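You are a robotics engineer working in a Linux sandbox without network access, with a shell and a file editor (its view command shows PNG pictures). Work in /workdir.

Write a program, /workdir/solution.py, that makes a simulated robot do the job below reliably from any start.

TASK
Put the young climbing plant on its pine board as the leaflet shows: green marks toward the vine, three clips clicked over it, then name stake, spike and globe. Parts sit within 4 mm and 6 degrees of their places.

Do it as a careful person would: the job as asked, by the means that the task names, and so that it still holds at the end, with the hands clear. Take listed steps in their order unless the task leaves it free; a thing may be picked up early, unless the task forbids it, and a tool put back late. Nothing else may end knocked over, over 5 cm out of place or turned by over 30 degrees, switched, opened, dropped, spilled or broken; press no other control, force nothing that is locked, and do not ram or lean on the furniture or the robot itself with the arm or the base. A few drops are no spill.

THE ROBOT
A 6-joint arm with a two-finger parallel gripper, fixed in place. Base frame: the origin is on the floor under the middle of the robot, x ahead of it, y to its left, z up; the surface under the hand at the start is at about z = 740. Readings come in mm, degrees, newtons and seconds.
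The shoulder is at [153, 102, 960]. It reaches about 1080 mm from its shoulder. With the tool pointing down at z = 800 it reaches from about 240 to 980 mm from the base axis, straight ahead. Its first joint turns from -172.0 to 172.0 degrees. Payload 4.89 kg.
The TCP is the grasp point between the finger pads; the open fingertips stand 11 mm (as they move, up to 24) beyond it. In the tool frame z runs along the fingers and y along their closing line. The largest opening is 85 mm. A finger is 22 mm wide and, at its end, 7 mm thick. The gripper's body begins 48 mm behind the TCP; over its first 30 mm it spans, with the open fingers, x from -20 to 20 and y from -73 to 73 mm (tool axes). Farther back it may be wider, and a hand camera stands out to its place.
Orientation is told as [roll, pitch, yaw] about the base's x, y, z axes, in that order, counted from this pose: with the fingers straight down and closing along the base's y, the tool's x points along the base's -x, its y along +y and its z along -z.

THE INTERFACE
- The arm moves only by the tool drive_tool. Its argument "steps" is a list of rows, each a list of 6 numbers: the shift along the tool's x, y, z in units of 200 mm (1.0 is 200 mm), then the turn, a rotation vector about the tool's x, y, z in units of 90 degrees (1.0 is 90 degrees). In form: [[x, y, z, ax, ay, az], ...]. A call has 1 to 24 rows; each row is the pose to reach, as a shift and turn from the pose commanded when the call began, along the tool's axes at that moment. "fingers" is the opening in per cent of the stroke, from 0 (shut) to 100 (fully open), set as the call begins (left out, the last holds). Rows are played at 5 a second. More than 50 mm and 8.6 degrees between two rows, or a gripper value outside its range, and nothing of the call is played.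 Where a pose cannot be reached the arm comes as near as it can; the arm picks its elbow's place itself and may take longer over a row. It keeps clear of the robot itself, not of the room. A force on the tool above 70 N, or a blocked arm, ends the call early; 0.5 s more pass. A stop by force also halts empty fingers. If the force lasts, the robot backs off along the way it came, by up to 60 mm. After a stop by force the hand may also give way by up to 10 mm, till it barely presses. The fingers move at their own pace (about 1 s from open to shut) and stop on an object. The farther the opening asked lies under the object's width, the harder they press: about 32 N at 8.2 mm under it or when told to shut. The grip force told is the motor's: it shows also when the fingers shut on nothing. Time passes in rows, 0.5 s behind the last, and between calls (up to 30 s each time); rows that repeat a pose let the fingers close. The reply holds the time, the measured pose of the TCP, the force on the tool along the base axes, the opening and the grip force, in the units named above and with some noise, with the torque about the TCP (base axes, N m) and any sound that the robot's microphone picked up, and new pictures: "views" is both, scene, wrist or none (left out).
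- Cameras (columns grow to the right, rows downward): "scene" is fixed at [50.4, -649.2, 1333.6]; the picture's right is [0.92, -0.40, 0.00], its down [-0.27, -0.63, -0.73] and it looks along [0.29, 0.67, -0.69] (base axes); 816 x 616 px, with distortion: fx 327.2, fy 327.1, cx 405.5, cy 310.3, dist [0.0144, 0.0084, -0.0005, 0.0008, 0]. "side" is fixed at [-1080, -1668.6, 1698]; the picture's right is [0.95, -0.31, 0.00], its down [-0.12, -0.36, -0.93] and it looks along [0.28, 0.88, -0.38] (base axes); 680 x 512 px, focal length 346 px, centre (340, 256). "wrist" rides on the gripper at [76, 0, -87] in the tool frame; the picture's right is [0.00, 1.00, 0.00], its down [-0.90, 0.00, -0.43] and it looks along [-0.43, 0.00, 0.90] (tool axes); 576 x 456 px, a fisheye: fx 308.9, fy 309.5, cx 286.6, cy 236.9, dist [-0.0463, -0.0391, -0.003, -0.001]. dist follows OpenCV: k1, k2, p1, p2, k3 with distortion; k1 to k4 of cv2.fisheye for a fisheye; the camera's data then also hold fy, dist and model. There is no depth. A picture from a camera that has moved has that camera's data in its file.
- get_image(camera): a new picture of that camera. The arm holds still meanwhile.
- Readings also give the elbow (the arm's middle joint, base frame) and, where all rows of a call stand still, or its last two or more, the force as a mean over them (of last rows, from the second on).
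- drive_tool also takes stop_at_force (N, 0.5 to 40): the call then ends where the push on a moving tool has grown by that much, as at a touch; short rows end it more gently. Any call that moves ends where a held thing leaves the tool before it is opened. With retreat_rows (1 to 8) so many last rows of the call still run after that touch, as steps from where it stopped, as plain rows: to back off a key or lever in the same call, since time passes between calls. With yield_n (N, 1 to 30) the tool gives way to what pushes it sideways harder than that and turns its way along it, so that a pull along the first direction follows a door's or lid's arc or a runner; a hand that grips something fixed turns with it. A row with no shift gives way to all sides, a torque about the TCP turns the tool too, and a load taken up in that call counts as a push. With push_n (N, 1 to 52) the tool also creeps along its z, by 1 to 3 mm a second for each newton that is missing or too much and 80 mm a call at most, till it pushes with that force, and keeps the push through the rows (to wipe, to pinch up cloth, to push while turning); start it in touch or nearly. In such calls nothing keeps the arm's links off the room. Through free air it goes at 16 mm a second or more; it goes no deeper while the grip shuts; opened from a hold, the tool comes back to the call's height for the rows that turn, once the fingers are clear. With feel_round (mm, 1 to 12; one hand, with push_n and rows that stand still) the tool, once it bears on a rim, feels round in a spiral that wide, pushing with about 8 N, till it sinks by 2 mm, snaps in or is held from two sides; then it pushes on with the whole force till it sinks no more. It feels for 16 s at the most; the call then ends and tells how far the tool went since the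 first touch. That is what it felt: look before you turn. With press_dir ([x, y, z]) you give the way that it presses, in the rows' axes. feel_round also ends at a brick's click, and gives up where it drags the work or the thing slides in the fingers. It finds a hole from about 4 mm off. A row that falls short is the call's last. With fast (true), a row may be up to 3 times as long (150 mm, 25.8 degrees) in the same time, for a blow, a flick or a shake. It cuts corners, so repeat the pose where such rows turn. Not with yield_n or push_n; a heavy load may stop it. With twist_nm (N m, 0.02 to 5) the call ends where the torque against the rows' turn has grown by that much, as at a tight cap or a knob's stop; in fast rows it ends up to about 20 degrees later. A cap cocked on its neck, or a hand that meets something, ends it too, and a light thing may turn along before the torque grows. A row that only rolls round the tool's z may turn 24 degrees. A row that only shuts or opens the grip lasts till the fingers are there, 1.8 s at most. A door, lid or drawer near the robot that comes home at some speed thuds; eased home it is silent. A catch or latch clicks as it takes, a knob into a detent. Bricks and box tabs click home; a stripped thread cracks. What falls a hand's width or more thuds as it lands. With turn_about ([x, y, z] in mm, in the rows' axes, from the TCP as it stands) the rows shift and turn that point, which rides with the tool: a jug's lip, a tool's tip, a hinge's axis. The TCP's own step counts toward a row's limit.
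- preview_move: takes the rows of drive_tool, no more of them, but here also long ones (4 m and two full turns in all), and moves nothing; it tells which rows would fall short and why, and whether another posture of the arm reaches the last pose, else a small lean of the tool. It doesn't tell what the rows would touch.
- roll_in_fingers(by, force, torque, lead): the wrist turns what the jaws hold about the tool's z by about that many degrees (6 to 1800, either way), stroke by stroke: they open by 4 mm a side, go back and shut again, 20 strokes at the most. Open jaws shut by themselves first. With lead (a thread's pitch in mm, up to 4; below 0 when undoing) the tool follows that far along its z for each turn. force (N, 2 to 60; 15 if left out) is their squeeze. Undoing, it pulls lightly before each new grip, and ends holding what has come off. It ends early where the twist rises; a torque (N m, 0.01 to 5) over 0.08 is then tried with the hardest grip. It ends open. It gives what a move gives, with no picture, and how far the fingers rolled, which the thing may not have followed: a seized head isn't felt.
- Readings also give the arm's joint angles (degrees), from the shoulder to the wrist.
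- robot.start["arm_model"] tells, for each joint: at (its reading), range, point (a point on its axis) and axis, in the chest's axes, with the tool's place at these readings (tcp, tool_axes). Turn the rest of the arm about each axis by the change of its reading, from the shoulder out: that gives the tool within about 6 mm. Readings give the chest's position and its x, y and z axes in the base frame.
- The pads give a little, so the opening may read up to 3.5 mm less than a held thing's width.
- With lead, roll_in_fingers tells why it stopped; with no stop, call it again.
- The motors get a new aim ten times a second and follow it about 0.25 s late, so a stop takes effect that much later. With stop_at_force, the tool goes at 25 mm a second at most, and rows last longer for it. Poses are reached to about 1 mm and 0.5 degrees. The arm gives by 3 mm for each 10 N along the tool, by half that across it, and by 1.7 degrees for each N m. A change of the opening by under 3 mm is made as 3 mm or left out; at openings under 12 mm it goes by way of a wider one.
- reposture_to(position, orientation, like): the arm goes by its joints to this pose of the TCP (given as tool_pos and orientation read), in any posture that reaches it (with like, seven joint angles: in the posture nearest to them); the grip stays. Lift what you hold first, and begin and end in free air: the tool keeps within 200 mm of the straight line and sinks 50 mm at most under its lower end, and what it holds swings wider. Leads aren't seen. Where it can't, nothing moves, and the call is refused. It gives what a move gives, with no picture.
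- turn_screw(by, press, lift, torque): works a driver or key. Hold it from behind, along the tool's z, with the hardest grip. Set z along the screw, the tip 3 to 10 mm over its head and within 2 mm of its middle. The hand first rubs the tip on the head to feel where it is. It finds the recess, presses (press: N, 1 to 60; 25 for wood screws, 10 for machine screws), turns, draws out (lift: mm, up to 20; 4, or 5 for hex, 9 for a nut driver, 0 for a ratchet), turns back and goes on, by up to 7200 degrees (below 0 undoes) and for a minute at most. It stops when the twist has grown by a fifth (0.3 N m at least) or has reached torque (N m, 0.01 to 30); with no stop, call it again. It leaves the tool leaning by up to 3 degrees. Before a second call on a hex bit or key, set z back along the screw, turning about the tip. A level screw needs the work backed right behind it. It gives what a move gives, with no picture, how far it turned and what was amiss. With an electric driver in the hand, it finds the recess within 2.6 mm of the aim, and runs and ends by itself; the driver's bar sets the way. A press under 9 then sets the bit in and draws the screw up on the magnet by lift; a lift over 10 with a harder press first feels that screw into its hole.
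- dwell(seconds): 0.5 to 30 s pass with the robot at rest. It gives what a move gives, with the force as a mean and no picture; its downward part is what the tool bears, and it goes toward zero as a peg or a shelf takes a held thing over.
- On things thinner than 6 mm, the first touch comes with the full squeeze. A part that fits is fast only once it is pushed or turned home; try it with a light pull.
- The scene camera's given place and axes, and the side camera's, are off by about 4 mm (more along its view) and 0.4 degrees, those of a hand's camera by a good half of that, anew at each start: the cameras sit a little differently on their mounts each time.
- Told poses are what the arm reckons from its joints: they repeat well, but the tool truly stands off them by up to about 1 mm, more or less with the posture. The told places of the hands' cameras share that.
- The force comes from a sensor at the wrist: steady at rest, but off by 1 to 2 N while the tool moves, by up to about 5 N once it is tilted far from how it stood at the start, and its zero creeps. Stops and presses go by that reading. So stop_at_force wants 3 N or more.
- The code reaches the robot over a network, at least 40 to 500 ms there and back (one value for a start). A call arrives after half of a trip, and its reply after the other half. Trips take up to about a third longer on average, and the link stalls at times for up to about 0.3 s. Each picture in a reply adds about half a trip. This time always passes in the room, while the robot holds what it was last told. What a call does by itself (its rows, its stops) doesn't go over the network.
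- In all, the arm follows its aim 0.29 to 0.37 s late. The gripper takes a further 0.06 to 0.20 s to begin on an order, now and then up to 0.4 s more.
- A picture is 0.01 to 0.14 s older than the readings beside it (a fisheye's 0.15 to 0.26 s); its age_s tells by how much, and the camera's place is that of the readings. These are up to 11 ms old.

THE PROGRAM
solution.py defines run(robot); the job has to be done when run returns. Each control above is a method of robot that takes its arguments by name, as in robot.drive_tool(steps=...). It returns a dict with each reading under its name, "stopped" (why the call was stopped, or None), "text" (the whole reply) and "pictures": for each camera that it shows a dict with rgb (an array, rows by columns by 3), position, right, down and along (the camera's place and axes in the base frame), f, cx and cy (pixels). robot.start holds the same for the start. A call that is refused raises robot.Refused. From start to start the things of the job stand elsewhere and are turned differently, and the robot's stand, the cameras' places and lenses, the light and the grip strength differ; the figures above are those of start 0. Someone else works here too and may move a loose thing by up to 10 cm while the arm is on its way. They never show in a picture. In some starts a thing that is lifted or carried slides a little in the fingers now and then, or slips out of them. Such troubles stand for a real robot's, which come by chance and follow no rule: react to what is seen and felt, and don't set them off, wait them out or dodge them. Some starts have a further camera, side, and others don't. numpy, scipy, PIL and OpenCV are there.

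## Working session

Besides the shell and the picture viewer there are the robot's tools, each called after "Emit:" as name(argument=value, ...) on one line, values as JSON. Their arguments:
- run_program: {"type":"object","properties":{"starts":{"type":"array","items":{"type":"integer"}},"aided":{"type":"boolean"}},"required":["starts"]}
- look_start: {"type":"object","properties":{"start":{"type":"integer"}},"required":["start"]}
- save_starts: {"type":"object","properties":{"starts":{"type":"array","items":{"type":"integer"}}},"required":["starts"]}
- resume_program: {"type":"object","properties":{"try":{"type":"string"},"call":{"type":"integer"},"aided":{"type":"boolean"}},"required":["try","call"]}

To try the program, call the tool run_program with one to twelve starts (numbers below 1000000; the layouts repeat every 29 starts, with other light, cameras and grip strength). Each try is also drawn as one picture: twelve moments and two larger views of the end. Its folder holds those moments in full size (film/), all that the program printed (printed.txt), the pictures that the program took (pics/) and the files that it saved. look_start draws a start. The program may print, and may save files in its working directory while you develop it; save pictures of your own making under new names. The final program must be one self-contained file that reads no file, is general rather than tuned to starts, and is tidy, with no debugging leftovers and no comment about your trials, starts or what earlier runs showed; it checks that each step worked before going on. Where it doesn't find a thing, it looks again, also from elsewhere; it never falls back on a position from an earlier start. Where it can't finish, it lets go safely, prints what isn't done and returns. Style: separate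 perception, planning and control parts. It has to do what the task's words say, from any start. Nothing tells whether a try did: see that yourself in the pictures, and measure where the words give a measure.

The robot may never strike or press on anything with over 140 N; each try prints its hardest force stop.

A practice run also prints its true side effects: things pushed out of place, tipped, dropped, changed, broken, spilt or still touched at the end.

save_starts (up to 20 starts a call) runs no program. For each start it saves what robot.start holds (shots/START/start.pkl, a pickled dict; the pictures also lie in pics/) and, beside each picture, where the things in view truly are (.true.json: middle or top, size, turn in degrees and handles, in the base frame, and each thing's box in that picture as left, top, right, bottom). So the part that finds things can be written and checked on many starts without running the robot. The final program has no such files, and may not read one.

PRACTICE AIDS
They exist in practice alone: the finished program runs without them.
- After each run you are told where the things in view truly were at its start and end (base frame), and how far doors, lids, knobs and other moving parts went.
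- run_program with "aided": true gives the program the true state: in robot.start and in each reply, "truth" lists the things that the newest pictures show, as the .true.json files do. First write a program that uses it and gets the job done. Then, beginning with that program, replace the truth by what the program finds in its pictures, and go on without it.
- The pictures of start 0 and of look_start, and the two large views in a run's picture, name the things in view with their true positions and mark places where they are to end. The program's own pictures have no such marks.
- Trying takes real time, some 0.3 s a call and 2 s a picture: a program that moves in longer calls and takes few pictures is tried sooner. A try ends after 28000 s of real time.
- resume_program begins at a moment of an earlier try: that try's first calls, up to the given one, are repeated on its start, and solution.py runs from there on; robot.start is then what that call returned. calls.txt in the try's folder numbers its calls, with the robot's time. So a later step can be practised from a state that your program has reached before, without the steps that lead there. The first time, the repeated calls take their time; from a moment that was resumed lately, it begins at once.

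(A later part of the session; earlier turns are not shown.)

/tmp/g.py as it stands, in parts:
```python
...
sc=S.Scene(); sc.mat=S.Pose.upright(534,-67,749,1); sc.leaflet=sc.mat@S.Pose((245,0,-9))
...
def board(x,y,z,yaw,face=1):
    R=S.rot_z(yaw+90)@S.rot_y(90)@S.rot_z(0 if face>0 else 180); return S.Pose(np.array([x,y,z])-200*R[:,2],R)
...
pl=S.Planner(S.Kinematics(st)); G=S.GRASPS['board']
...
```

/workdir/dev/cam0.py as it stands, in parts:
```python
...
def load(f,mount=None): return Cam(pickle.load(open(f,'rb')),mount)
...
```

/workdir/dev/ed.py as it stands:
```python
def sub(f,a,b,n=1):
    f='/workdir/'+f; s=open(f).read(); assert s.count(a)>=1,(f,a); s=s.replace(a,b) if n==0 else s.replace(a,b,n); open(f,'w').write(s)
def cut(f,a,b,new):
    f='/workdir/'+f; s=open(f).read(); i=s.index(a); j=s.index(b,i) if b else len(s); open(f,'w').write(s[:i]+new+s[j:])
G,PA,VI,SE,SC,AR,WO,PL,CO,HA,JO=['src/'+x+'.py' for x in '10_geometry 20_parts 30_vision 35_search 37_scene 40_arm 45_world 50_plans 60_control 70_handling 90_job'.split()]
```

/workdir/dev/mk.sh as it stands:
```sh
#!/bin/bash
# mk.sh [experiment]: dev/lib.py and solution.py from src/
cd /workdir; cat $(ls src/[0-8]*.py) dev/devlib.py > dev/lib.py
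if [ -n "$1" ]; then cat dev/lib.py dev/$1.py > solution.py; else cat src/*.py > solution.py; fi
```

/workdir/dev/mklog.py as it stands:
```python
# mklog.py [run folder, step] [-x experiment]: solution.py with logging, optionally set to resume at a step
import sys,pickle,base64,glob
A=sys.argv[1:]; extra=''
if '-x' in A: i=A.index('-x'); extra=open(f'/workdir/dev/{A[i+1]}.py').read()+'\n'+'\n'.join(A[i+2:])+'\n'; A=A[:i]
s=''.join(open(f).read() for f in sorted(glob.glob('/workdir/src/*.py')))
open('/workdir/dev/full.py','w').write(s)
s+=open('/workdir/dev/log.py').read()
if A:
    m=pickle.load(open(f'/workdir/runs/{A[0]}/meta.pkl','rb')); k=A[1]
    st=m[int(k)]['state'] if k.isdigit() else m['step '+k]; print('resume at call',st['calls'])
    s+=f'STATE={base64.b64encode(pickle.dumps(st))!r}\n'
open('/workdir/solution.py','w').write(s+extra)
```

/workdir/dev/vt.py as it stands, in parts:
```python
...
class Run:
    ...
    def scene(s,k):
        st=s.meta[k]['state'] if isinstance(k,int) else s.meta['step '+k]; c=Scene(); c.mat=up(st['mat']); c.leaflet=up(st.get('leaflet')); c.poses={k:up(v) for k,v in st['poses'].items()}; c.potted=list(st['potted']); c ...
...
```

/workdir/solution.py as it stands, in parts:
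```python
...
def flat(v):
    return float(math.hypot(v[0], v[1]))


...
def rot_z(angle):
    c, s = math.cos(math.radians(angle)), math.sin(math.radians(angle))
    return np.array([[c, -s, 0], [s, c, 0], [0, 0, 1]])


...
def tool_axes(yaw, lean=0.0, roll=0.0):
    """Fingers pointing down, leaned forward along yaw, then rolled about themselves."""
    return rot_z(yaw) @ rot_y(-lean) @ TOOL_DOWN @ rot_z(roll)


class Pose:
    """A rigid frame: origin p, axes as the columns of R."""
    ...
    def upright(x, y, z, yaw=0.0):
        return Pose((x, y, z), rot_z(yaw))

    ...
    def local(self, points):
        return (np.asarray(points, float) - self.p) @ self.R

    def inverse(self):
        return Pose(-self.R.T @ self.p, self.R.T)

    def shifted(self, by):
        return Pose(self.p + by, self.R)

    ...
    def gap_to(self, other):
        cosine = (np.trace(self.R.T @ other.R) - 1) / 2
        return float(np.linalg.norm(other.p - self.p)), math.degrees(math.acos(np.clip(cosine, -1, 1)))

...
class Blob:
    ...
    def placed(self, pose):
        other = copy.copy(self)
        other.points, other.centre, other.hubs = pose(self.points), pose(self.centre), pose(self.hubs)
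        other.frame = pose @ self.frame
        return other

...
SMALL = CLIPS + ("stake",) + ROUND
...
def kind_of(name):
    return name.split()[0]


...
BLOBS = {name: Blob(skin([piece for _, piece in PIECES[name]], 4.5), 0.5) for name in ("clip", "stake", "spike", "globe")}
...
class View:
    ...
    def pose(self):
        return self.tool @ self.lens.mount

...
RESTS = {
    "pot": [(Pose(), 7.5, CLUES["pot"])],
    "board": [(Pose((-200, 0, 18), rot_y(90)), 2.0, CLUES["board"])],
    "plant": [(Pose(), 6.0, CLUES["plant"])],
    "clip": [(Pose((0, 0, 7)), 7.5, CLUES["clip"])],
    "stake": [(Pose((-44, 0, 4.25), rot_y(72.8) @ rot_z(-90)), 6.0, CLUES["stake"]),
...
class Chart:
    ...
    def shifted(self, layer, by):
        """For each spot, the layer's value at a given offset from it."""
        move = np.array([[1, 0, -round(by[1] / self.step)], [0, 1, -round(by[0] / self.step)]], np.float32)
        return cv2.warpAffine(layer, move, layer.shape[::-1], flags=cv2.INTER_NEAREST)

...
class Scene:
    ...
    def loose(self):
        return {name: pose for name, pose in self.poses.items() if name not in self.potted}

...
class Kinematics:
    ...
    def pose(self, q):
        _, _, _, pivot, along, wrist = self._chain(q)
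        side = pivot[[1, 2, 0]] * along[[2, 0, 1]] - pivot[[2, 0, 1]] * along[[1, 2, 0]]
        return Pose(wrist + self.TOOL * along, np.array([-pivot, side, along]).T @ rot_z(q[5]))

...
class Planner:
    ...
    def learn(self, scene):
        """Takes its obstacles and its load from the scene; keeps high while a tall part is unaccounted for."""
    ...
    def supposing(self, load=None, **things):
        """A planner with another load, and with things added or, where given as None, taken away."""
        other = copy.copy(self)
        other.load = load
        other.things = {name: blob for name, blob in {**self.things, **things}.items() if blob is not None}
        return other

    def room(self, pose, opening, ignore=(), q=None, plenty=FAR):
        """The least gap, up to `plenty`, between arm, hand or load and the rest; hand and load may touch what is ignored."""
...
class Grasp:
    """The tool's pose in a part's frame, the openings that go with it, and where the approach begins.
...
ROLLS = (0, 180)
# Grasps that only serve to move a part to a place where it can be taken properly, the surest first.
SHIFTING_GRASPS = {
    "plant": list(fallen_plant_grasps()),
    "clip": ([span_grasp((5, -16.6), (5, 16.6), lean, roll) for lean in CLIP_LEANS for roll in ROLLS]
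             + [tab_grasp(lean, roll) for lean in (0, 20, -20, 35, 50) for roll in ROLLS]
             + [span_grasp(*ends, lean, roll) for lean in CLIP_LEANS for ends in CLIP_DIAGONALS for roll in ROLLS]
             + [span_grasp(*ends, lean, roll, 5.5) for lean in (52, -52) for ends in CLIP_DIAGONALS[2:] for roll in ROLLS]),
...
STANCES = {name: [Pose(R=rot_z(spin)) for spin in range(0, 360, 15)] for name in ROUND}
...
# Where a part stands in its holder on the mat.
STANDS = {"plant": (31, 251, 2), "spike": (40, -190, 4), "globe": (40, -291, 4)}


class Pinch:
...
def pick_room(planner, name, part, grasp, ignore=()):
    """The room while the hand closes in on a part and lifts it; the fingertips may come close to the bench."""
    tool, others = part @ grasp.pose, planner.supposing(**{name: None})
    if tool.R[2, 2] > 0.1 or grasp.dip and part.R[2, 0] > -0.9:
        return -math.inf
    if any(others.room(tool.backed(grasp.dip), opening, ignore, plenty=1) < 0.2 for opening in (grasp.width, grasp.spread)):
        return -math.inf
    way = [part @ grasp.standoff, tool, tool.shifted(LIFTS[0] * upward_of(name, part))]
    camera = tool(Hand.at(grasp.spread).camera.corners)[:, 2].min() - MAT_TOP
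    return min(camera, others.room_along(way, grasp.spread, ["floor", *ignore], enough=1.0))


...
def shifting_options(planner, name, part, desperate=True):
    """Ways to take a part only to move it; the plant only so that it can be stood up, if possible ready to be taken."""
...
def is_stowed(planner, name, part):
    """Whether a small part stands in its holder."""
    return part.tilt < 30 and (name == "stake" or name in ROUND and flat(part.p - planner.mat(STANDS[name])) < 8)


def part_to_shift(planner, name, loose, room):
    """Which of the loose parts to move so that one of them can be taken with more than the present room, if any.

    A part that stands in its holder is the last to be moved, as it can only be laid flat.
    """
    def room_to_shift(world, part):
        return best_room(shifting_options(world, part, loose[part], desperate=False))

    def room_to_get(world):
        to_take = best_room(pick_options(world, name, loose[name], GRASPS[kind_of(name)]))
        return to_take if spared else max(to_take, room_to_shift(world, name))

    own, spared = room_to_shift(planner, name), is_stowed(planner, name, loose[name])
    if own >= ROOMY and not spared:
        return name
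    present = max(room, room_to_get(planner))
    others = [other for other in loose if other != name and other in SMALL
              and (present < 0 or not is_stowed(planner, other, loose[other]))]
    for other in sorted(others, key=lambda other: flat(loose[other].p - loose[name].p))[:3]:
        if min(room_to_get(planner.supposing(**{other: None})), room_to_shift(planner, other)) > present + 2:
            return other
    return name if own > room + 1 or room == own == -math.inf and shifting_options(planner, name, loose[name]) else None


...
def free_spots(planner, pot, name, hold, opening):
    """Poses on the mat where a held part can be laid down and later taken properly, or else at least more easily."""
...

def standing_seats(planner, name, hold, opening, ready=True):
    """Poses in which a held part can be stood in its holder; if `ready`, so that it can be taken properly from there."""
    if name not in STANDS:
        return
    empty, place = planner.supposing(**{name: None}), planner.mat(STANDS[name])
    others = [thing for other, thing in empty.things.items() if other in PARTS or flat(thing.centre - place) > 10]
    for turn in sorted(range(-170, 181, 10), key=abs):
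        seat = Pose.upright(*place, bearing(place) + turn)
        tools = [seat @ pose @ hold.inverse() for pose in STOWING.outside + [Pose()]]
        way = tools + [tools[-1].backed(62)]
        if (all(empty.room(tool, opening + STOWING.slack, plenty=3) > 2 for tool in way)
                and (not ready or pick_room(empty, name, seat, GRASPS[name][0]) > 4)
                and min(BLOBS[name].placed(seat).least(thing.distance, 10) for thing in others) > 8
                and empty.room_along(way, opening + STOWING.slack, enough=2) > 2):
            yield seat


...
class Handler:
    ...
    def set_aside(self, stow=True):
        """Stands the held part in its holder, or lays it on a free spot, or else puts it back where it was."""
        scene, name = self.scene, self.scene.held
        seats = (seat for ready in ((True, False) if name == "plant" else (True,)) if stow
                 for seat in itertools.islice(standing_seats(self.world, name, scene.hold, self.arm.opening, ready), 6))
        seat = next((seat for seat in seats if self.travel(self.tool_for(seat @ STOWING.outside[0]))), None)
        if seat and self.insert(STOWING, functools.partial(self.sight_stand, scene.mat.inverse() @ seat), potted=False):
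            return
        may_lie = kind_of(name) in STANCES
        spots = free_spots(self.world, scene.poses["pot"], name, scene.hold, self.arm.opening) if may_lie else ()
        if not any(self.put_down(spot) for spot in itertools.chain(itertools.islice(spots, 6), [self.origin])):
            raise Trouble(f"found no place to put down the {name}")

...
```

```bash
cd /workdir/dev && cat > /tmp/e.py <<'EOF'
from ed import *
sub(PL, '''SHIFTING_GRASPS = {
    "plant"''', '''SHIFTING_GRASPS = {
    "board": [Grasp((0, 0, level), over, tool_axes(side, 90, roll), 29.9, 44, dip=dip) for over, dip in ((4, 0), (-3.2, 2.2))
              for level in (195, 165, 235) for side in (0, 180) for roll in ROLLS],
    "plant"''')
sub(PL, '''grasp.dip and part.R[2, 0] > -0.9:''', '''grasp.dip and abs(part.R[2, 0]) < 0.9:''')
sub(PL, '''    own, spared = room_to_shift(planner, name), is_stowed(planner, name, loose[name])
''', '''    own, spared = room_to_shift(planner, name), name == "board" or is_stowed(planner, name, loose[name])
''')
sub(PL, '''    return name if own > room + 1 or room == own == -math.inf and shifting_options(planner, name, loose[name]) else None
''', '''    if room == -math.inf:
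        return name if shifting_options(planner, name, loose[name]) else None
    return name if own > room + 1 and name != "board" else None
''')
sub(PL, '''    A part that stands in its holder is the last to be moved, as it can only be laid flat.
''', '''    The board is the last to be moved, and so is a part that stands in its holder, as that can only be laid flat.
''')
sub(PL, '''def standing_seats(''', '''def board_spots(planner, hold, opening, origin):
    """Poses in which the held board can be laid on its blocks, the least turned from where it lay first."""
    spots = [planner.mat @ Pose.upright(*BOARD_BLOCKS, turn) @ RESTS["board"][0][0] @ Pose(R=rot_z(face))
             for turn in (90, -90) for face in (0, 180)]
    return [spot for spot in sorted(spots, key=lambda spot: spot.gap_to(origin)[1])
            if planner.room((spot @ hold.inverse()).shifted(20 * Z), opening + 14, plenty=6) > 5]


def standing_seats(''')
sub(PL, '''STANDS = {"plant": (31, 251, 2), "spike": (40, -190, 4), "globe": (40, -291, 4)}
''', '''STANDS = {"plant": (31, 251, 2), "spike": (40, -190, 4), "globe": (40, -291, 4)}
BOARD_BLOCKS = (-110, 210, 0)
''')
sub(HA, '''        may_lie = kind_of(name) in STANCES
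        spots = free_spots(self.world, scene.poses["pot"], name, scene.hold, self.arm.opening) if may_lie else ()
''', '''        spots = ()
        if name in SMALL:
            spots = free_spots(self.world, scene.poses["pot"], name, scene.hold, self.arm.opening)
        elif name == "board":
            spots = board_spots(self.world, scene.hold, self.arm.opening, self.origin)
''')
EOF
PYTHONPATH=. python3 /tmp/e.py && cd .. && bash dev/mk.sh && awk 'length>126' solution.py; cat >> /tmp/g.py <<'EOF'
print()
for x in (336,348,358):
  for face in (1,-1):
   for dz in (-1,0,1.5):
    sc.poses['board']=b=board(x,121,746+dz,1,face); pl.learn(sc); H=S.SHIFTING_GRASPS['board']
    o=S.shifting_options(pl,'board',b)
    print(x,face,dz,[(H.index(g),round(r)) for _,g,r in o],S.part_to_shift(pl,'board',sc.loose,-np.inf),end=' ')
    if o:
        hold=o[0][1].pose.inverse(); w=pl.supposing(S.BLOBS['board'].placed(hold),board=None); print([(round(s.gap_to(b)[1]),sc.mat.local(s((0,0,200)))) for s in S.board_spots(w,hold,30,b)],end='')
    print()
EOF
python3 /tmp/g.py | tail -18; cat > dev/x_order.py <<'EOF'
EOF
python3 dev/mklog.py -x x_order "ORDER=['clearing']"
```

```text
336 1 -1 [(12, 37), (13, 37), (16, 27), (17, 27)] board [(0, array([-110.,  210.,   18.])), (180, array([-110.,  210.,   18.]))]
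336 1 0 [(12, 37), (13, 37), (16, 27), (17, 27)] board [(0, array([-110.,  210.,   18.])), (180, array([-110.,  210.,   18.]))]
336 1 1.5 [(12, 37), (13, 37), (16, 28), (17, 28)] board [(0, array([-110.,  210.,   18.])), (180, array([-110.,  210.,   18.]))]
336 -1 -1 [(14, 37), (15, 37), (18, 27), (19, 27)] board [(0, array([-110.,  210.,   18.])), (180, array([-110.,  210.,   18.]))]
336 -1 0 [(14, 37), (15, 37), (18, 27), (19, 27)] board [(0, array([-110.,  210.,   18.])), (180, array([-110.,  210.,   18.]))]
336 -1 1.5 [(14, 37), (15, 37), (18, 28), (19, 28)] board [(0, array([-110.,  210.,   18.])), (180, array([-110.,  210.,   18.]))]
348 1 -1 [(12, 47), (13, 47), (16, 38), (17, 38)] board [(0, array([-110.,  210.,   18.])), (180, array([-110.,  210.,   18.]))]
348 1 0 [(12, 48), (13, 48), (16, 38), (17, 38)] board [(0, array([-110.,  210.,   18.])), (180, array([-110.,  210.,   18.]))]
348 1 1.5 [(12, 48), (13, 48), (16, 39), (17, 39)] board [(0, array([-110.,  210.,   18.])), (180, array([-110.,  210.,   18.]))]
348 -1 -1 [(14, 47), (15, 47), (18, 38), (19, 38)] board [(0, array([-110.,  210.,   18.])), (180, array([-110.,  210.,   18.]))]
348 -1 0 [(14, 48), (15, 48), (18, 38), (19, 38)] board [(0, array([-110.,  210.,   18.])), (180, array([-110.,  210.,   18.]))]
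348 -1 1.5 [(14, 48), (15, 48), (18, 39), (19, 39)] board [(0, array([-110.,  210.,   18.])), (180, array([-110.,  210.,   18.]))]
358 1 -1 [(12, 56), (13, 56), (16, 46), (17, 46)] board [(0, array([-110.,  210.,   18.])), (180, array([-110.,  210.,   18.]))]
358 1 0 [(12, 56), (13, 56), (16, 46), (17, 46)] board [(0, array([-110.,  210.,   18.])), (180, array([-110.,  210.,   18.]))]
358 1 1.5 [(12, 57), (13, 57), (16, 46), (17, 46)] board [(0, array([-110.,  210.,   18.])), (180, array([-110.,  210.,   18.]))]
358 -1 -1 [(14, 56), (15, 56), (18, 46), (19, 46)] board [(0, array([-110.,  210.,   18.])), (180, array([-110.,  210.,   18.]))]
358 -1 0 [(14, 56), (15, 56), (18, 46), (19, 46)] board [(0, array([-110.,  210.,   18.])), (180, array([-110.,  210.,   18.]))]
358 -1 1.5 [(14, 57), (15, 57), (18, 46), (19, 46)] board [(0, array([-110.,  210.,   18.])), (180, array([-110.,  210.,   18.]))]
```

Emit:
run_program(starts=[1037], aided=true)

```text
start 1037: the program ran to its end; ended at 137 s after 71 calls; force stops 0; side effects: none; picture: runs/111_start1037/film.png
truly, at the start (base frame, mm): filled nursery pot middle [600.0, -107.0, 811.0], turned 32.0 degrees; notched pine board middle [420.0, 141.0, 767.0], turned 1.0 degrees; young climbing plant middle [568.0, 184.0, 918.0], turned -89.0 degrees; white name stake middle [448.0, -418.0, 797.0], turned -89.0 degrees; clay watering spike middle [562.0, -284.0, 788.0], turned -175.0 degrees; blue watering globe middle [605.0, -418.0, 797.0], turned -125.0 degrees; green vine clip middle [666.0, -308.0, 756.0], turned -126.0 degrees; green vine clip middle [414.0, -162.0, 756.0], turned 98.0 degrees; green vine clip middle [478.0, -378.0, 756.0], turned -64.0 degrees; staking kit board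 middle [534.0, -67.0, 761.0], turned -89.0 degrees
truly, at the end (base frame, mm): filled nursery pot middle [633.0, -111.0, 811.0], turned -13.0 degrees; notched pine board middle [420.0, 141.0, 767.0], turned 1.0 degrees; young climbing plant middle [568.0, 184.0, 918.0], turned -89.0 degrees; white name stake middle [448.0, -418.0, 797.0], turned -89.0 degrees; clay watering spike middle [562.0, -284.0, 788.0], turned -175.0 degrees; blue watering globe middle [605.0, -418.0, 797.0], turned -125.0 degrees; green vine clip middle [475.0, -270.0, 756.0], turned -90.0 degrees; green vine clip middle [470.0, -149.0, 756.0], turned -48.0 degrees; green vine clip middle [478.0, -378.0, 756.0], turned -64.0 degrees
74.9] 
[59 113s]  move grip<pick<pick F [ 0.3  0.7 -0.1] w 33.2 g 33.6 p [407.6, -162.5, 775.0] 
[61 115s] weigh clip 2 0.97/166 e[-1.8  0.3 -0.1] y-0.1 t89/90 d [-0.4  0.1  1.   0.1  1.4  0.1] pick<pick
[64 122s] weigh clip 2 0.98/166 e[ 0.1  1.7 -0.1] y0.6 t90/91 d [-0.4  0.1  1.   0.1  1.4  0.1] put_down<set_aside
[68 128s]  move line<put_down<set_aside F [0.8 0.7 1.2] w 33.2 g 33.5 p [473.4, -144.3, 775.8] stopped in row 9: the force on the tool changed by as much as was aske
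[69 130s]  move grip<release<put_down F [0.7 1.1 1. ] w 47.3 g 0.1 p [473.4, -144.3, 775.8] 
[71 137s] END cpu 28
```

```bash
cd /workdir && ls && ls v | tail -30 && cat /tmp/mkres.py && cat dev/mklog.py && cat dev/mk.sh
```

```text
dev
pics
runs
shots
solution.py
src
start0
v
t42.py
t43.py
t5.py
t50.py
t51.py
t52.py
t53.py
t54.py
t55.py
t6.py
t60.py
t61.py
t62.py
t63.py
t64.py
t65.py
t66.py
t67.py
t68.py
t69.py
t7.py
t70.py
t71.py
t72.py
t73.py
t74.py
t75.py
t76.py
t8.py
t9.py
import pickle,base64,subprocess,sys,numpy as np
subprocess.run(['python3','dev/mklog.py'])
m=pickle.load(open('/workdir/runs/107_start1023/meta.pkl','rb'))
def Rz(a): c,s=np.cos(np.radians(a)),np.sin(np.radians(a)); return np.array([[c,-s,0],[s,c,0],[0,0,1]])
st=m['step '+sys.argv[1]]; st['calls']=int(sys.argv[2])
if sys.argv[1]=='clip 2': st['poses']['clip 2']=(np.array([814.,-148,756]),Rz(-175))
s=open('solution.py').read()+f'STATE={base64.b64encode(pickle.dumps(st))!r}\n'
s=s.replace("s.arm.aim=up(st['aim']); ","")
open('solution.py','w').write(s)
# mklog.py [run folder, step] [-x experiment]: solution.py with logging, optionally set to resume at a step
import sys,pickle,base64,glob
A=sys.argv[1:]; extra=''
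if '-x' in A: i=A.index('-x'); extra=open(f'/workdir/dev/{A[i+1]}.py').read()+'\n'+'\n'.join(A[i+2:])+'\n'; A=A[:i]
s=''.join(open(f).read() for f in sorted(glob.glob('/workdir/src/*.py')))
open('/workdir/dev/full.py','w').write(s)
s+=open('/workdir/dev/log.py').read()
if A:
    m=pickle.load(open(f'/workdir/runs/{A[0]}/meta.pkl','rb')); k=A[1]
    st=m[int(k)]['state'] if k.isdigit() else m['step '+k]; print('resume at call',st['calls'])
    s+=f'STATE={base64.b64encode(pickle.dumps(st))!r}\n'
open('/workdir/solution.py','w').write(s+extra)
#!/bin/bash
# mk.sh [experiment]: dev/lib.py and solution.py from src/
cd /workdir; cat $(ls src/[0-8]*.py) dev/devlib.py > dev/lib.py
if [ -n "$1" ]; then cat dev/lib.py dev/$1.py > solution.py; else cat src/*.py > solution.py; fi
```

```bash
cd /workdir && cat runs/110_start1037/calls.txt | sed -n 55,140p; cat runs/110_start1037/printed.txt | tail -40; ls runs/111_start1037
```

```text
55 108.7 s drive_tool
56 109.8 s drive_tool
57 111.0 s drive_tool
58 112.9 s drive_tool
59 115.0 s drive_tool
60 117.2 s drive_tool
61 117.3 s get_image
62 122.9 s drive_tool
63 123.0 s get_image
64 124.3 s drive_tool
65 125.4 s drive_tool
66 126.6 s drive_tool
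67 129.1 s drive_tool
68 131.0 s drive_tool
69 133.0 s drive_tool
70 139.2 s drive_tool
71 139.3 s get_image
72 141.9 s drive_tool
73 145.5 s drive_tool
74 145.6 s get_image
75 147.3 s drive_tool
76 148.5 s drive_tool
77 149.6 s drive_tool
78 151.5 s drive_tool
79 153.7 s drive_tool
80 155.6 s drive_tool
81 155.7 s get_image
82 158.9 s drive_tool
83 169.8 s drive_tool
84 172.7 s drive_tool
85 174.6 s drive_tool
86 174.9 s get_image
87 177.0 s drive_tool
88 177.1 s get_image
89 179.1 s drive_tool
90 179.2 s get_image
91 181.3 s drive_tool
92 181.4 s get_image
93 184.9 s drive_tool
94 185.0 s get_image
95 188.7 s drive_tool
96 188.8 s get_image
97 192.5 s drive_tool
98 192.6 s get_image
99 198.8 s drive_tool
100 198.8 s get_image
101 202.1 s drive_tool
102 202.2 s get_image
103 205.3 s drive_tool
104 205.4 s get_image
105 209.0 s drive_tool
106 209.2 s get_image
107 226.7 s drive_tool
108 226.8 s get_image
109 230.3 s drive_tool
110 230.4 s get_image
111 234.4 s drive_tool
112 234.5 s get_image
113 237.7 s drive_tool
114 237.8 s get_image
115 240.9 s drive_tool
116 241.0 s get_image
117 244.7 s drive_tool
118 244.8 s get_image
119 262.7 s drive_tool
120 262.8 s get_image
121 266.4 s drive_tool
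122 266.4 s get_image
123 270.5 s drive_tool
124 270.5 s get_image
125 273.8 s drive_tool
126 273.9 s get_image
127 277.0 s drive_tool
128 277.1 s get_image
129 280.8 s drive_tool
130 280.9 s get_image
131 298.1 s drive_tool
132 298.2 s get_image
133 301.7 s drive_tool
134 301.8 s get_image
135 305.8 s drive_tool
136 305.9 s get_image
137 309.1 s drive_tool
138 309.2 s get_image
139 312.3 s drive_tool
140 312.4 s get_image
board: it slipped out of the fingers
board: the board cannot be grasped where it is
board: the board cannot be grasped where it is
board: the board cannot be grasped where it is
board: the board cannot be grasped where it is
Not done: board, plant, clip 1, clip 2, clip 3, stake, spike, globe
calls.txt
film
film.png
meta.pkl
pics
printed.txt
solution.py
```

```bash
cd /workdir && cat dev/log.py && python3 - <<'E'
import pickle,sys
m=pickle.load(open('runs/111_start1037/meta.pkl','rb'))
print([k for k in m.keys()])
for k in m:
    if isinstance(k,str):
        st=m[k]; print(k, {a:(b if a in('done','calls','held') else type(b)) for a,b in st.items()})
last=max(k for k in m if isinstance(k,int))
st=m[last]['state']
print(last, st['done'], st['calls'])
for k,v in st['poses'].items(): print(k, v[0].round(1))
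E
tail -5 runs/111_start1037/calls.txt; cat runs/111_start1037/printed.txt | tail -20
```

```text
# ---------------------------------------------------------------- development logging
import pickle, sys, time, base64, traceback
np.set_printoptions(precision=1, suppress=True, linewidth=200)
class D: calls=0; truth=None; meta={}; job=None; t=0; fmax=0
KEY={'pot':('nursery',(0,0,62.5)),'board':('pine',(0,0,200)),'plant':('climbing',(8,0,169)),'stake':('name',(0,0,44)),'spike':('spike',(0,0,39)),'globe':('globe',(0,0,48)),'clip':('clip',(0,0,0))}
def err(name,pose):
    k,c=KEY[kind_of(name)]; c=pose(c); T=[t for t in D.truth or [] if k in t['name']]
    if not T: return f'at{c.round(0)}'
    t=min(T,key=lambda t:np.linalg.norm(c-t['centre'])); e=c-t['centre']; kind=kind_of(name)
    yaw=wrap(pose.yaw-90-t['yaw']); tl=pose.tilt
    if kind=='board' and pose.tilt>45: yaw=wrap(bearing(pose.R[:,2])-90-t['yaw'])
    if kind in('board','clip'): tl=90-tl
    return f'e{e} y{(yaw+90)%180-90 if kind not in ROUND else 0:.1f} t{tl:.0f}/{t["tilt"]}'
def where(n=4,skip=2):
    f=sys._getframe(skip); out=[]
    while f:
        if f.f_code.co_name not in('w','<genexpr>','attempt','work','run','_run','play','picture','look','<module>') and 'solution' in f.f_code.co_filename: out.append(f.f_code.co_name)
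        f=f.f_back
    return '<'.join(out[:n])
def L(*a): print(f'[{D.calls} {D.t:.0f}s]',*a,flush=True)
class Spy:
    def __init__(s,r): s.r=r; s.start=r.start; s.Refused=r.Refused
    def __getattr__(s,name):
        def w(**k):
            r=getattr(s.r,name)(**k); D.calls+=1; D.t=r.get('time_s',D.t)
            if name=='get_image' and k['camera']=='scene': L('SCENE',[(t['centre'],t['tilt']) for t in r.get('truth') or [] if 'climb' in t['name']])
            elif name=='get_image':
                D.truth=r.get('truth'); j=D.job; rep={**j.arm.reply,**r}
                D.meta[D.calls]=dict(tool_pos=rep['tool_pos'],orientation=rep['orientation'],grip=rep['grip_width'],truth=D.truth,where=where(),state=state(j))
                pickle.dump(D.meta,open('meta.pkl','wb'))
            else:
                heard=[l[:260] for l in r['text'].splitlines() if l.startswith(('heard','out of reach'))]; heard+=[r['joint angles']] if any('out of' in h for h in heard) and 'joint angles' in r else []; F=np.array(r['force'])
                if r['stopped'] or heard or 'stop_at_force' in k or ('fingers' in k and len(k.get('steps',()))==4) or np.linalg.norm(F-D.f0)>3.5:
                    L(' move',where(3),'F',F,'w',r['grip_width'],'g',r['grasp_force'],'p',r['tool_pos'],(r['stopped'] or '')[:70 if 'as much as' in (r['stopped'] or '') else 400],*heard)
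                D.f0=F
            return r
        return w
D.f0=np.zeros(3)
def pk(P): return None if P is None else (P.p,P.R)
def up(x): return None if x is None else Pose(*x)
def state(j):
    s=j.scene; return dict(mat=pk(s.mat),leaflet=pk(s.leaflet),poses={k:pk(v) for k,v in s.poses.items()},potted=list(s.potted),held=s.held,hold=pk(s.hold),mount=pk(j.lens.mount),cast=j.lens.cast,done=list(j.done),hub=j.planner.kin.hub,aim=pk(j.arm.aim),hw=j.arm.empty_under,tab=(s.by_tab,pk(s.level_hold)),calls=D.calls)
def spy(cls,name,report):
    old=getattr(cls,name)
    def w(s,*a,**k):
        r=old(s,*a,**k); report(s,r,*a,**k); return r
    setattr(cls,name,w)
_fit=fit_shape
def fit_shape(*a,**k):
    r=_fit(*a,**k); D.best=max(getattr(D,'best',(0,0)),(round(r.shares[-1],2),int(r.counts[-1]))); return r
def last():
    b=getattr(D,'best',0); D.best=(0,0); return f'{b[0]}/{b[1]}' if b else ''
spy(Scene,'track',lambda s,r,name,*a,**k:L('track',name,'ok' if r else 'NO',last(),err(name,s.poses[name]),where(2,3)))
spy(Scene,'find',lambda s,r,name,*a,**k:L('find',name,'ok' if r else 'NO',last(),err(name,s.poses[name]) if r else '',where(2,3)))
spy(Scene,'find_fallen',lambda s,r,name,*a,**k:L('FALLEN',name,'ok' if r else 'NO',last(),f'{s.shares[name]:.2f} '+err(name,s.poses[name])+f' up{s.poses[name].R[2].round(2).tolist()}' if r else '',where(2,3)))
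def _weighed(s,r,v):
    d=D.hold.inverse()@s.hold; L('weigh',s.held,last(),err(s.held,v.tool@s.hold),'d',np.r_[d.p,vec_of(d.R)],where(2,3))
spy(Scene,'weigh',_weighed)
spy(Scene,'lifted',lambda s,r,n,h,t:setattr(D,'hold',h))
spy(Job,'sits',lambda s,r,name,*a:L('SITS',name,r,np.array(misfit(name,s.scene.poses)) if name in s.scene.poses else ''))
spy(Job,'find_bench',lambda s,r:L('mount',s.lens.mount.p,vec_of(s.lens.mount.R).round(2).tolist(),'leaflet',s.scene.leaflet and s.scene.mat.local(s.scene.leaflet.p),'mat',s.scene.mat.p,round(s.scene.mat.yaw,1)))
_pick=Handler.pick
def pick(s,name,views,options):
    st,g,r=options[0]; G=GRASPS[kind_of(name)]; L('PICK',name,G.index(g) if g in G else f's{SHIFTING_GRASPS[kind_of(name)].index(g)}' if g in SHIFTING_GRASPS.get(kind_of(name),[]) else f'sr{last_resort_grasps(kind_of(name)).index(g)}',f'tilt {st.tilt:.0f} room {r:.0f}'); r=_pick(s,name,views,options); r or L('PICK FAILED'); return r
Handler.pick=pick
_attempt=Job.attempt
def attempt(s,label,*a):
    if label in s.done or ORDER and label not in ['look','pot']+ORDER: return
    D.meta['step '+label]=state(s); L('=====',label,f'cpu {time.process_time():.0f}')
    try: _attempt(s,label,*a)
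    except Trouble:
        if not GOON or label in ('look','pot','board'): raise
        L('STEP FAILED',label); s.stand_clear()
Job.attempt=attempt
_init=Job.__init__
def init(s,robot):
    st=STATE and pickle.loads(base64.b64decode(STATE))
    if st: robot.start={**robot.start,'chest position':st['hub'],'arm_model':{'point':[np.zeros(3)]},'pictures':{'wrist':dict(position=Z,right=X,down=Y,along=Z)}}
    _init(s,robot); D.job=s
    if st:
        c=s.scene; c.mat=up(st['mat']); c.leaflet=up(st.get('leaflet')); c.poses={k:up(v) for k,v in st['poses'].items()}; c.potted=st['potted']; c.shares={k:1.0 for k in PARTS}; c.held=st['held']; c.hold=D.hold=up(st['hold']); c.by_tab,c.level_hold=st.get('tab',(0,None))[0],up(st.get('tab',(0,None))[1])
        s.lens.mount=up(st['mount']); s.lens.cast=st['cast']; s.done=st['done']; s.arm.aim=up(st['aim']); s.arm.empty_under=st['hw']; D.calls=st['calls']
Job.__init__=init
_run=run
def run(robot):
    try: _run(Spy(robot))
    except Exception: traceback.print_exc(file=sys.stdout)
    pickle.dump(D.meta,open('meta.pkl','wb')); L('END',f'cpu {time.process_time():.0f}'); print(' '*1900)
STATE=None; GOON=False; ORDER=None; DROPS={}
_play=Arm.play
_lma=leaves_move_along
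def leaves_move_along(*a):
    r=_lma(*a); L('HANGS',r); return r
def play(s,poses,step=49.0,**k):
    k['step']=step
    j=D.job; name=j.scene.held; caller=sys._getframe(1).f_code.co_name; above=sys._getframe(2).f_code.co_name
    spec=DROPS.get(name) and DROPS[name][0]
    if spec=='r': spec=DROPS[name][0]=float(np.random.default_rng(int(abs(s.robot.start['tool_pos'][0])*10)+PARTS.index(name)).choice([0,0,.2,.4,.6,.8,1]))
    if spec is not None and spec!=[] and s.empty_under is not None and (spec==0 and (caller,above)==('line','pick') or spec>0 and (caller,above)==('travel','seat')):
        DROPS[name].pop(0); n=len(poses) if spec==0 else max(1,round(spec*len(poses))); _play(s,poses[:n],**k); L('FORCED DROP',name,s.aim.p)
        e,s.empty_under=s.empty_under,None; _play(s,[s.aim]*3,fingers=min(100,(s.opening+16)/.85)); s.empty_under=None; raise Dropped('forced')
    return _play(s,poses,**k)
Arm.play=play

['step look', 3, 5, 7, 9, 11, 13, 15, 17, 'step pot', 20, 27, 29, 'step clearing', 31, 34, 41, 43, 51, 54, 61, 64]
step look {'mat': <class 'NoneType'>, 'leaflet': <class 'NoneType'>, 'poses': <class 'dict'>, 'potted': <class 'list'>, 'held': None, 'hold': <class 'NoneType'>, 'mount': <class 'tuple'>, 'cast': <class 'numpy.ndarray'>, 'done': [], 'hub': <class 'numpy.ndarray'>, 'aim': <class 'tuple'>, 'hw': <class 'NoneType'>, 'tab': <class 'tuple'>, 'calls': 0}
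step pot {'mat': <class 'tuple'>, 'leaflet': <class 'tuple'>, 'poses': <class 'dict'>, 'potted': <class 'list'>, 'held': None, 'hold': <class 'NoneType'>, 'mount': <class 'tuple'>, 'cast': <class 'numpy.ndarray'>, 'done': ['look'], 'hub': <class 'numpy.ndarray'>, 'aim': <class 'tuple'>, 'hw': <class 'NoneType'>, 'tab': <class 'tuple'>, 'calls': 17}
step clearing {'mat': <class 'tuple'>, 'leaflet': <class 'tuple'>, 'poses': <class 'dict'>, 'potted': <class 'list'>, 'held': None, 'hold': <class 'NoneType'>, 'mount': <class 'tuple'>, 'cast': <class 'numpy.ndarray'>, 'done': ['look', 'pot'], 'hub': <class 'numpy.ndarray'>, 'aim': <class 'tuple'>, 'hw': <class 'NoneType'>, 'tab': <class 'tuple'>, 'calls': 29}
64 ['look', 'pot'] 64
pot [ 631.5 -110.9  747.7]
board [421.8 -60.7 767.5]
plant [556.5 181.6 749. ]
clip 3 [ 476.5 -376.3  755.1]
stake [ 445.5 -417.1  753.2]
spike [ 560.7 -283.6  748.4]
globe [ 604.  -417.   747.2]
clip 1 [ 472.5 -269.2  756. ]
67 125.3 s drive_tool
68 127.9 s drive_tool
69 129.6 s drive_tool
70 131.5 s drive_tool
71 136.6 s drive_tool
[34 74s] track clip 1 ok 0.94/188 e[-1.9  0.5 -0.5] y-0.5 t90/90 pick<pick
[38 80s]  move line<pick<pick F [-0.1  0.1  0.6] w 45.1 g 0.0 p [668.2, -309.5, 776.6] 
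[39 82s]  move grip<pick<pick F [-0.2  0.   0.7] w 33.2 g 32.9 p [668.1, -309.6, 776.8] 
[41 85s] weigh clip 1 0.83/218 e[-1.   1.4 -0.6] y0.2 t90/90 d [ 0. -0. -0. -0.  0.  0.] pick<pick
[43 88s] weigh clip 1 0.87/207 e[-0.4  0.1 -2.2] y-0.5 t90/89 d [ 1.1 -0.1 -1.9 -0.  -0.1 -0.3] put_down<set_aside
[43 88s] track clip 3 ok 0.94/180 e[-1.5  1.7 -0.9] y-0.2 t90/90 follow<put_down
[47 94s]  move line<put_down<set_aside F [0.1 0.3 0.4] w 33.2 g 33.2 p [476.3, -269.3, 778.7] 
[48 96s]  move grip<release<put_down F [0.2 0.5 0.4] w 47.3 g 0.1 p [476.4, -269.3, 778.7] 
[51 100s] track clip 2 ok 0.91/140 e[-1.9  1.4 -0.2] y0.2 t90/90 look_closely<locate
[51 100s] PICK clip 2 s3 tilt 0 room 47
[52 102s]  move grip<travel<pick F [ 0.  -0.2 -0.2] w 45.1 g 0.1 p [420.4, -166.1, 839.6] 
[54 104s] track clip 2 ok 0.9/128 e[-1.6  0.9 -1.3] y-0.2 t90/90 pick<pick
[58 110s]  move line<pick<pick F [ 0.   0.3 -0.1] w 45.1 g 0.0 p [407.6, -162.5, 774.9] 
[59 113s]  move grip<pick<pick F [ 0.3  0.7 -0.1] w 33.2 g 33.6 p [407.6, -162.5, 775.0] 
[61 115s] weigh clip 2 0.97/166 e[-1.8  0.3 -0.1] y-0.1 t89/90 d [-0.4  0.1  1.   0.1  1.4  0.1] pick<pick
[64 122s] weigh clip 2 0.98/166 e[ 0.1  1.7 -0.1] y0.6 t90/91 d [-0.4  0.1  1.   0.1  1.4  0.1] put_down<set_aside
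[68 128s]  move line<put_down<set_aside F [0.8 0.7 1.2] w 33.2 g 33.5 p [473.4, -144.3, 775.8] stopped in row 9: the force on the tool changed by as much as was aske
[69 130s]  move grip<release<put_down F [0.7 1.1 1. ] w 47.3 g 0.1 p [473.4, -144.3, 775.8] 
[71 137s] END cpu 28
                                                                                                                                                                                                                                                                                                                                                                                                                                                                                                                                                                                                                                                                                                                                                                                                                                                                                                                                                                                                                                                                                                                                                                                                                                                                                                                                                                                                                                                                                                                                                                                                                                                                                                                                                                                                                                                                                                                                                                            
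```

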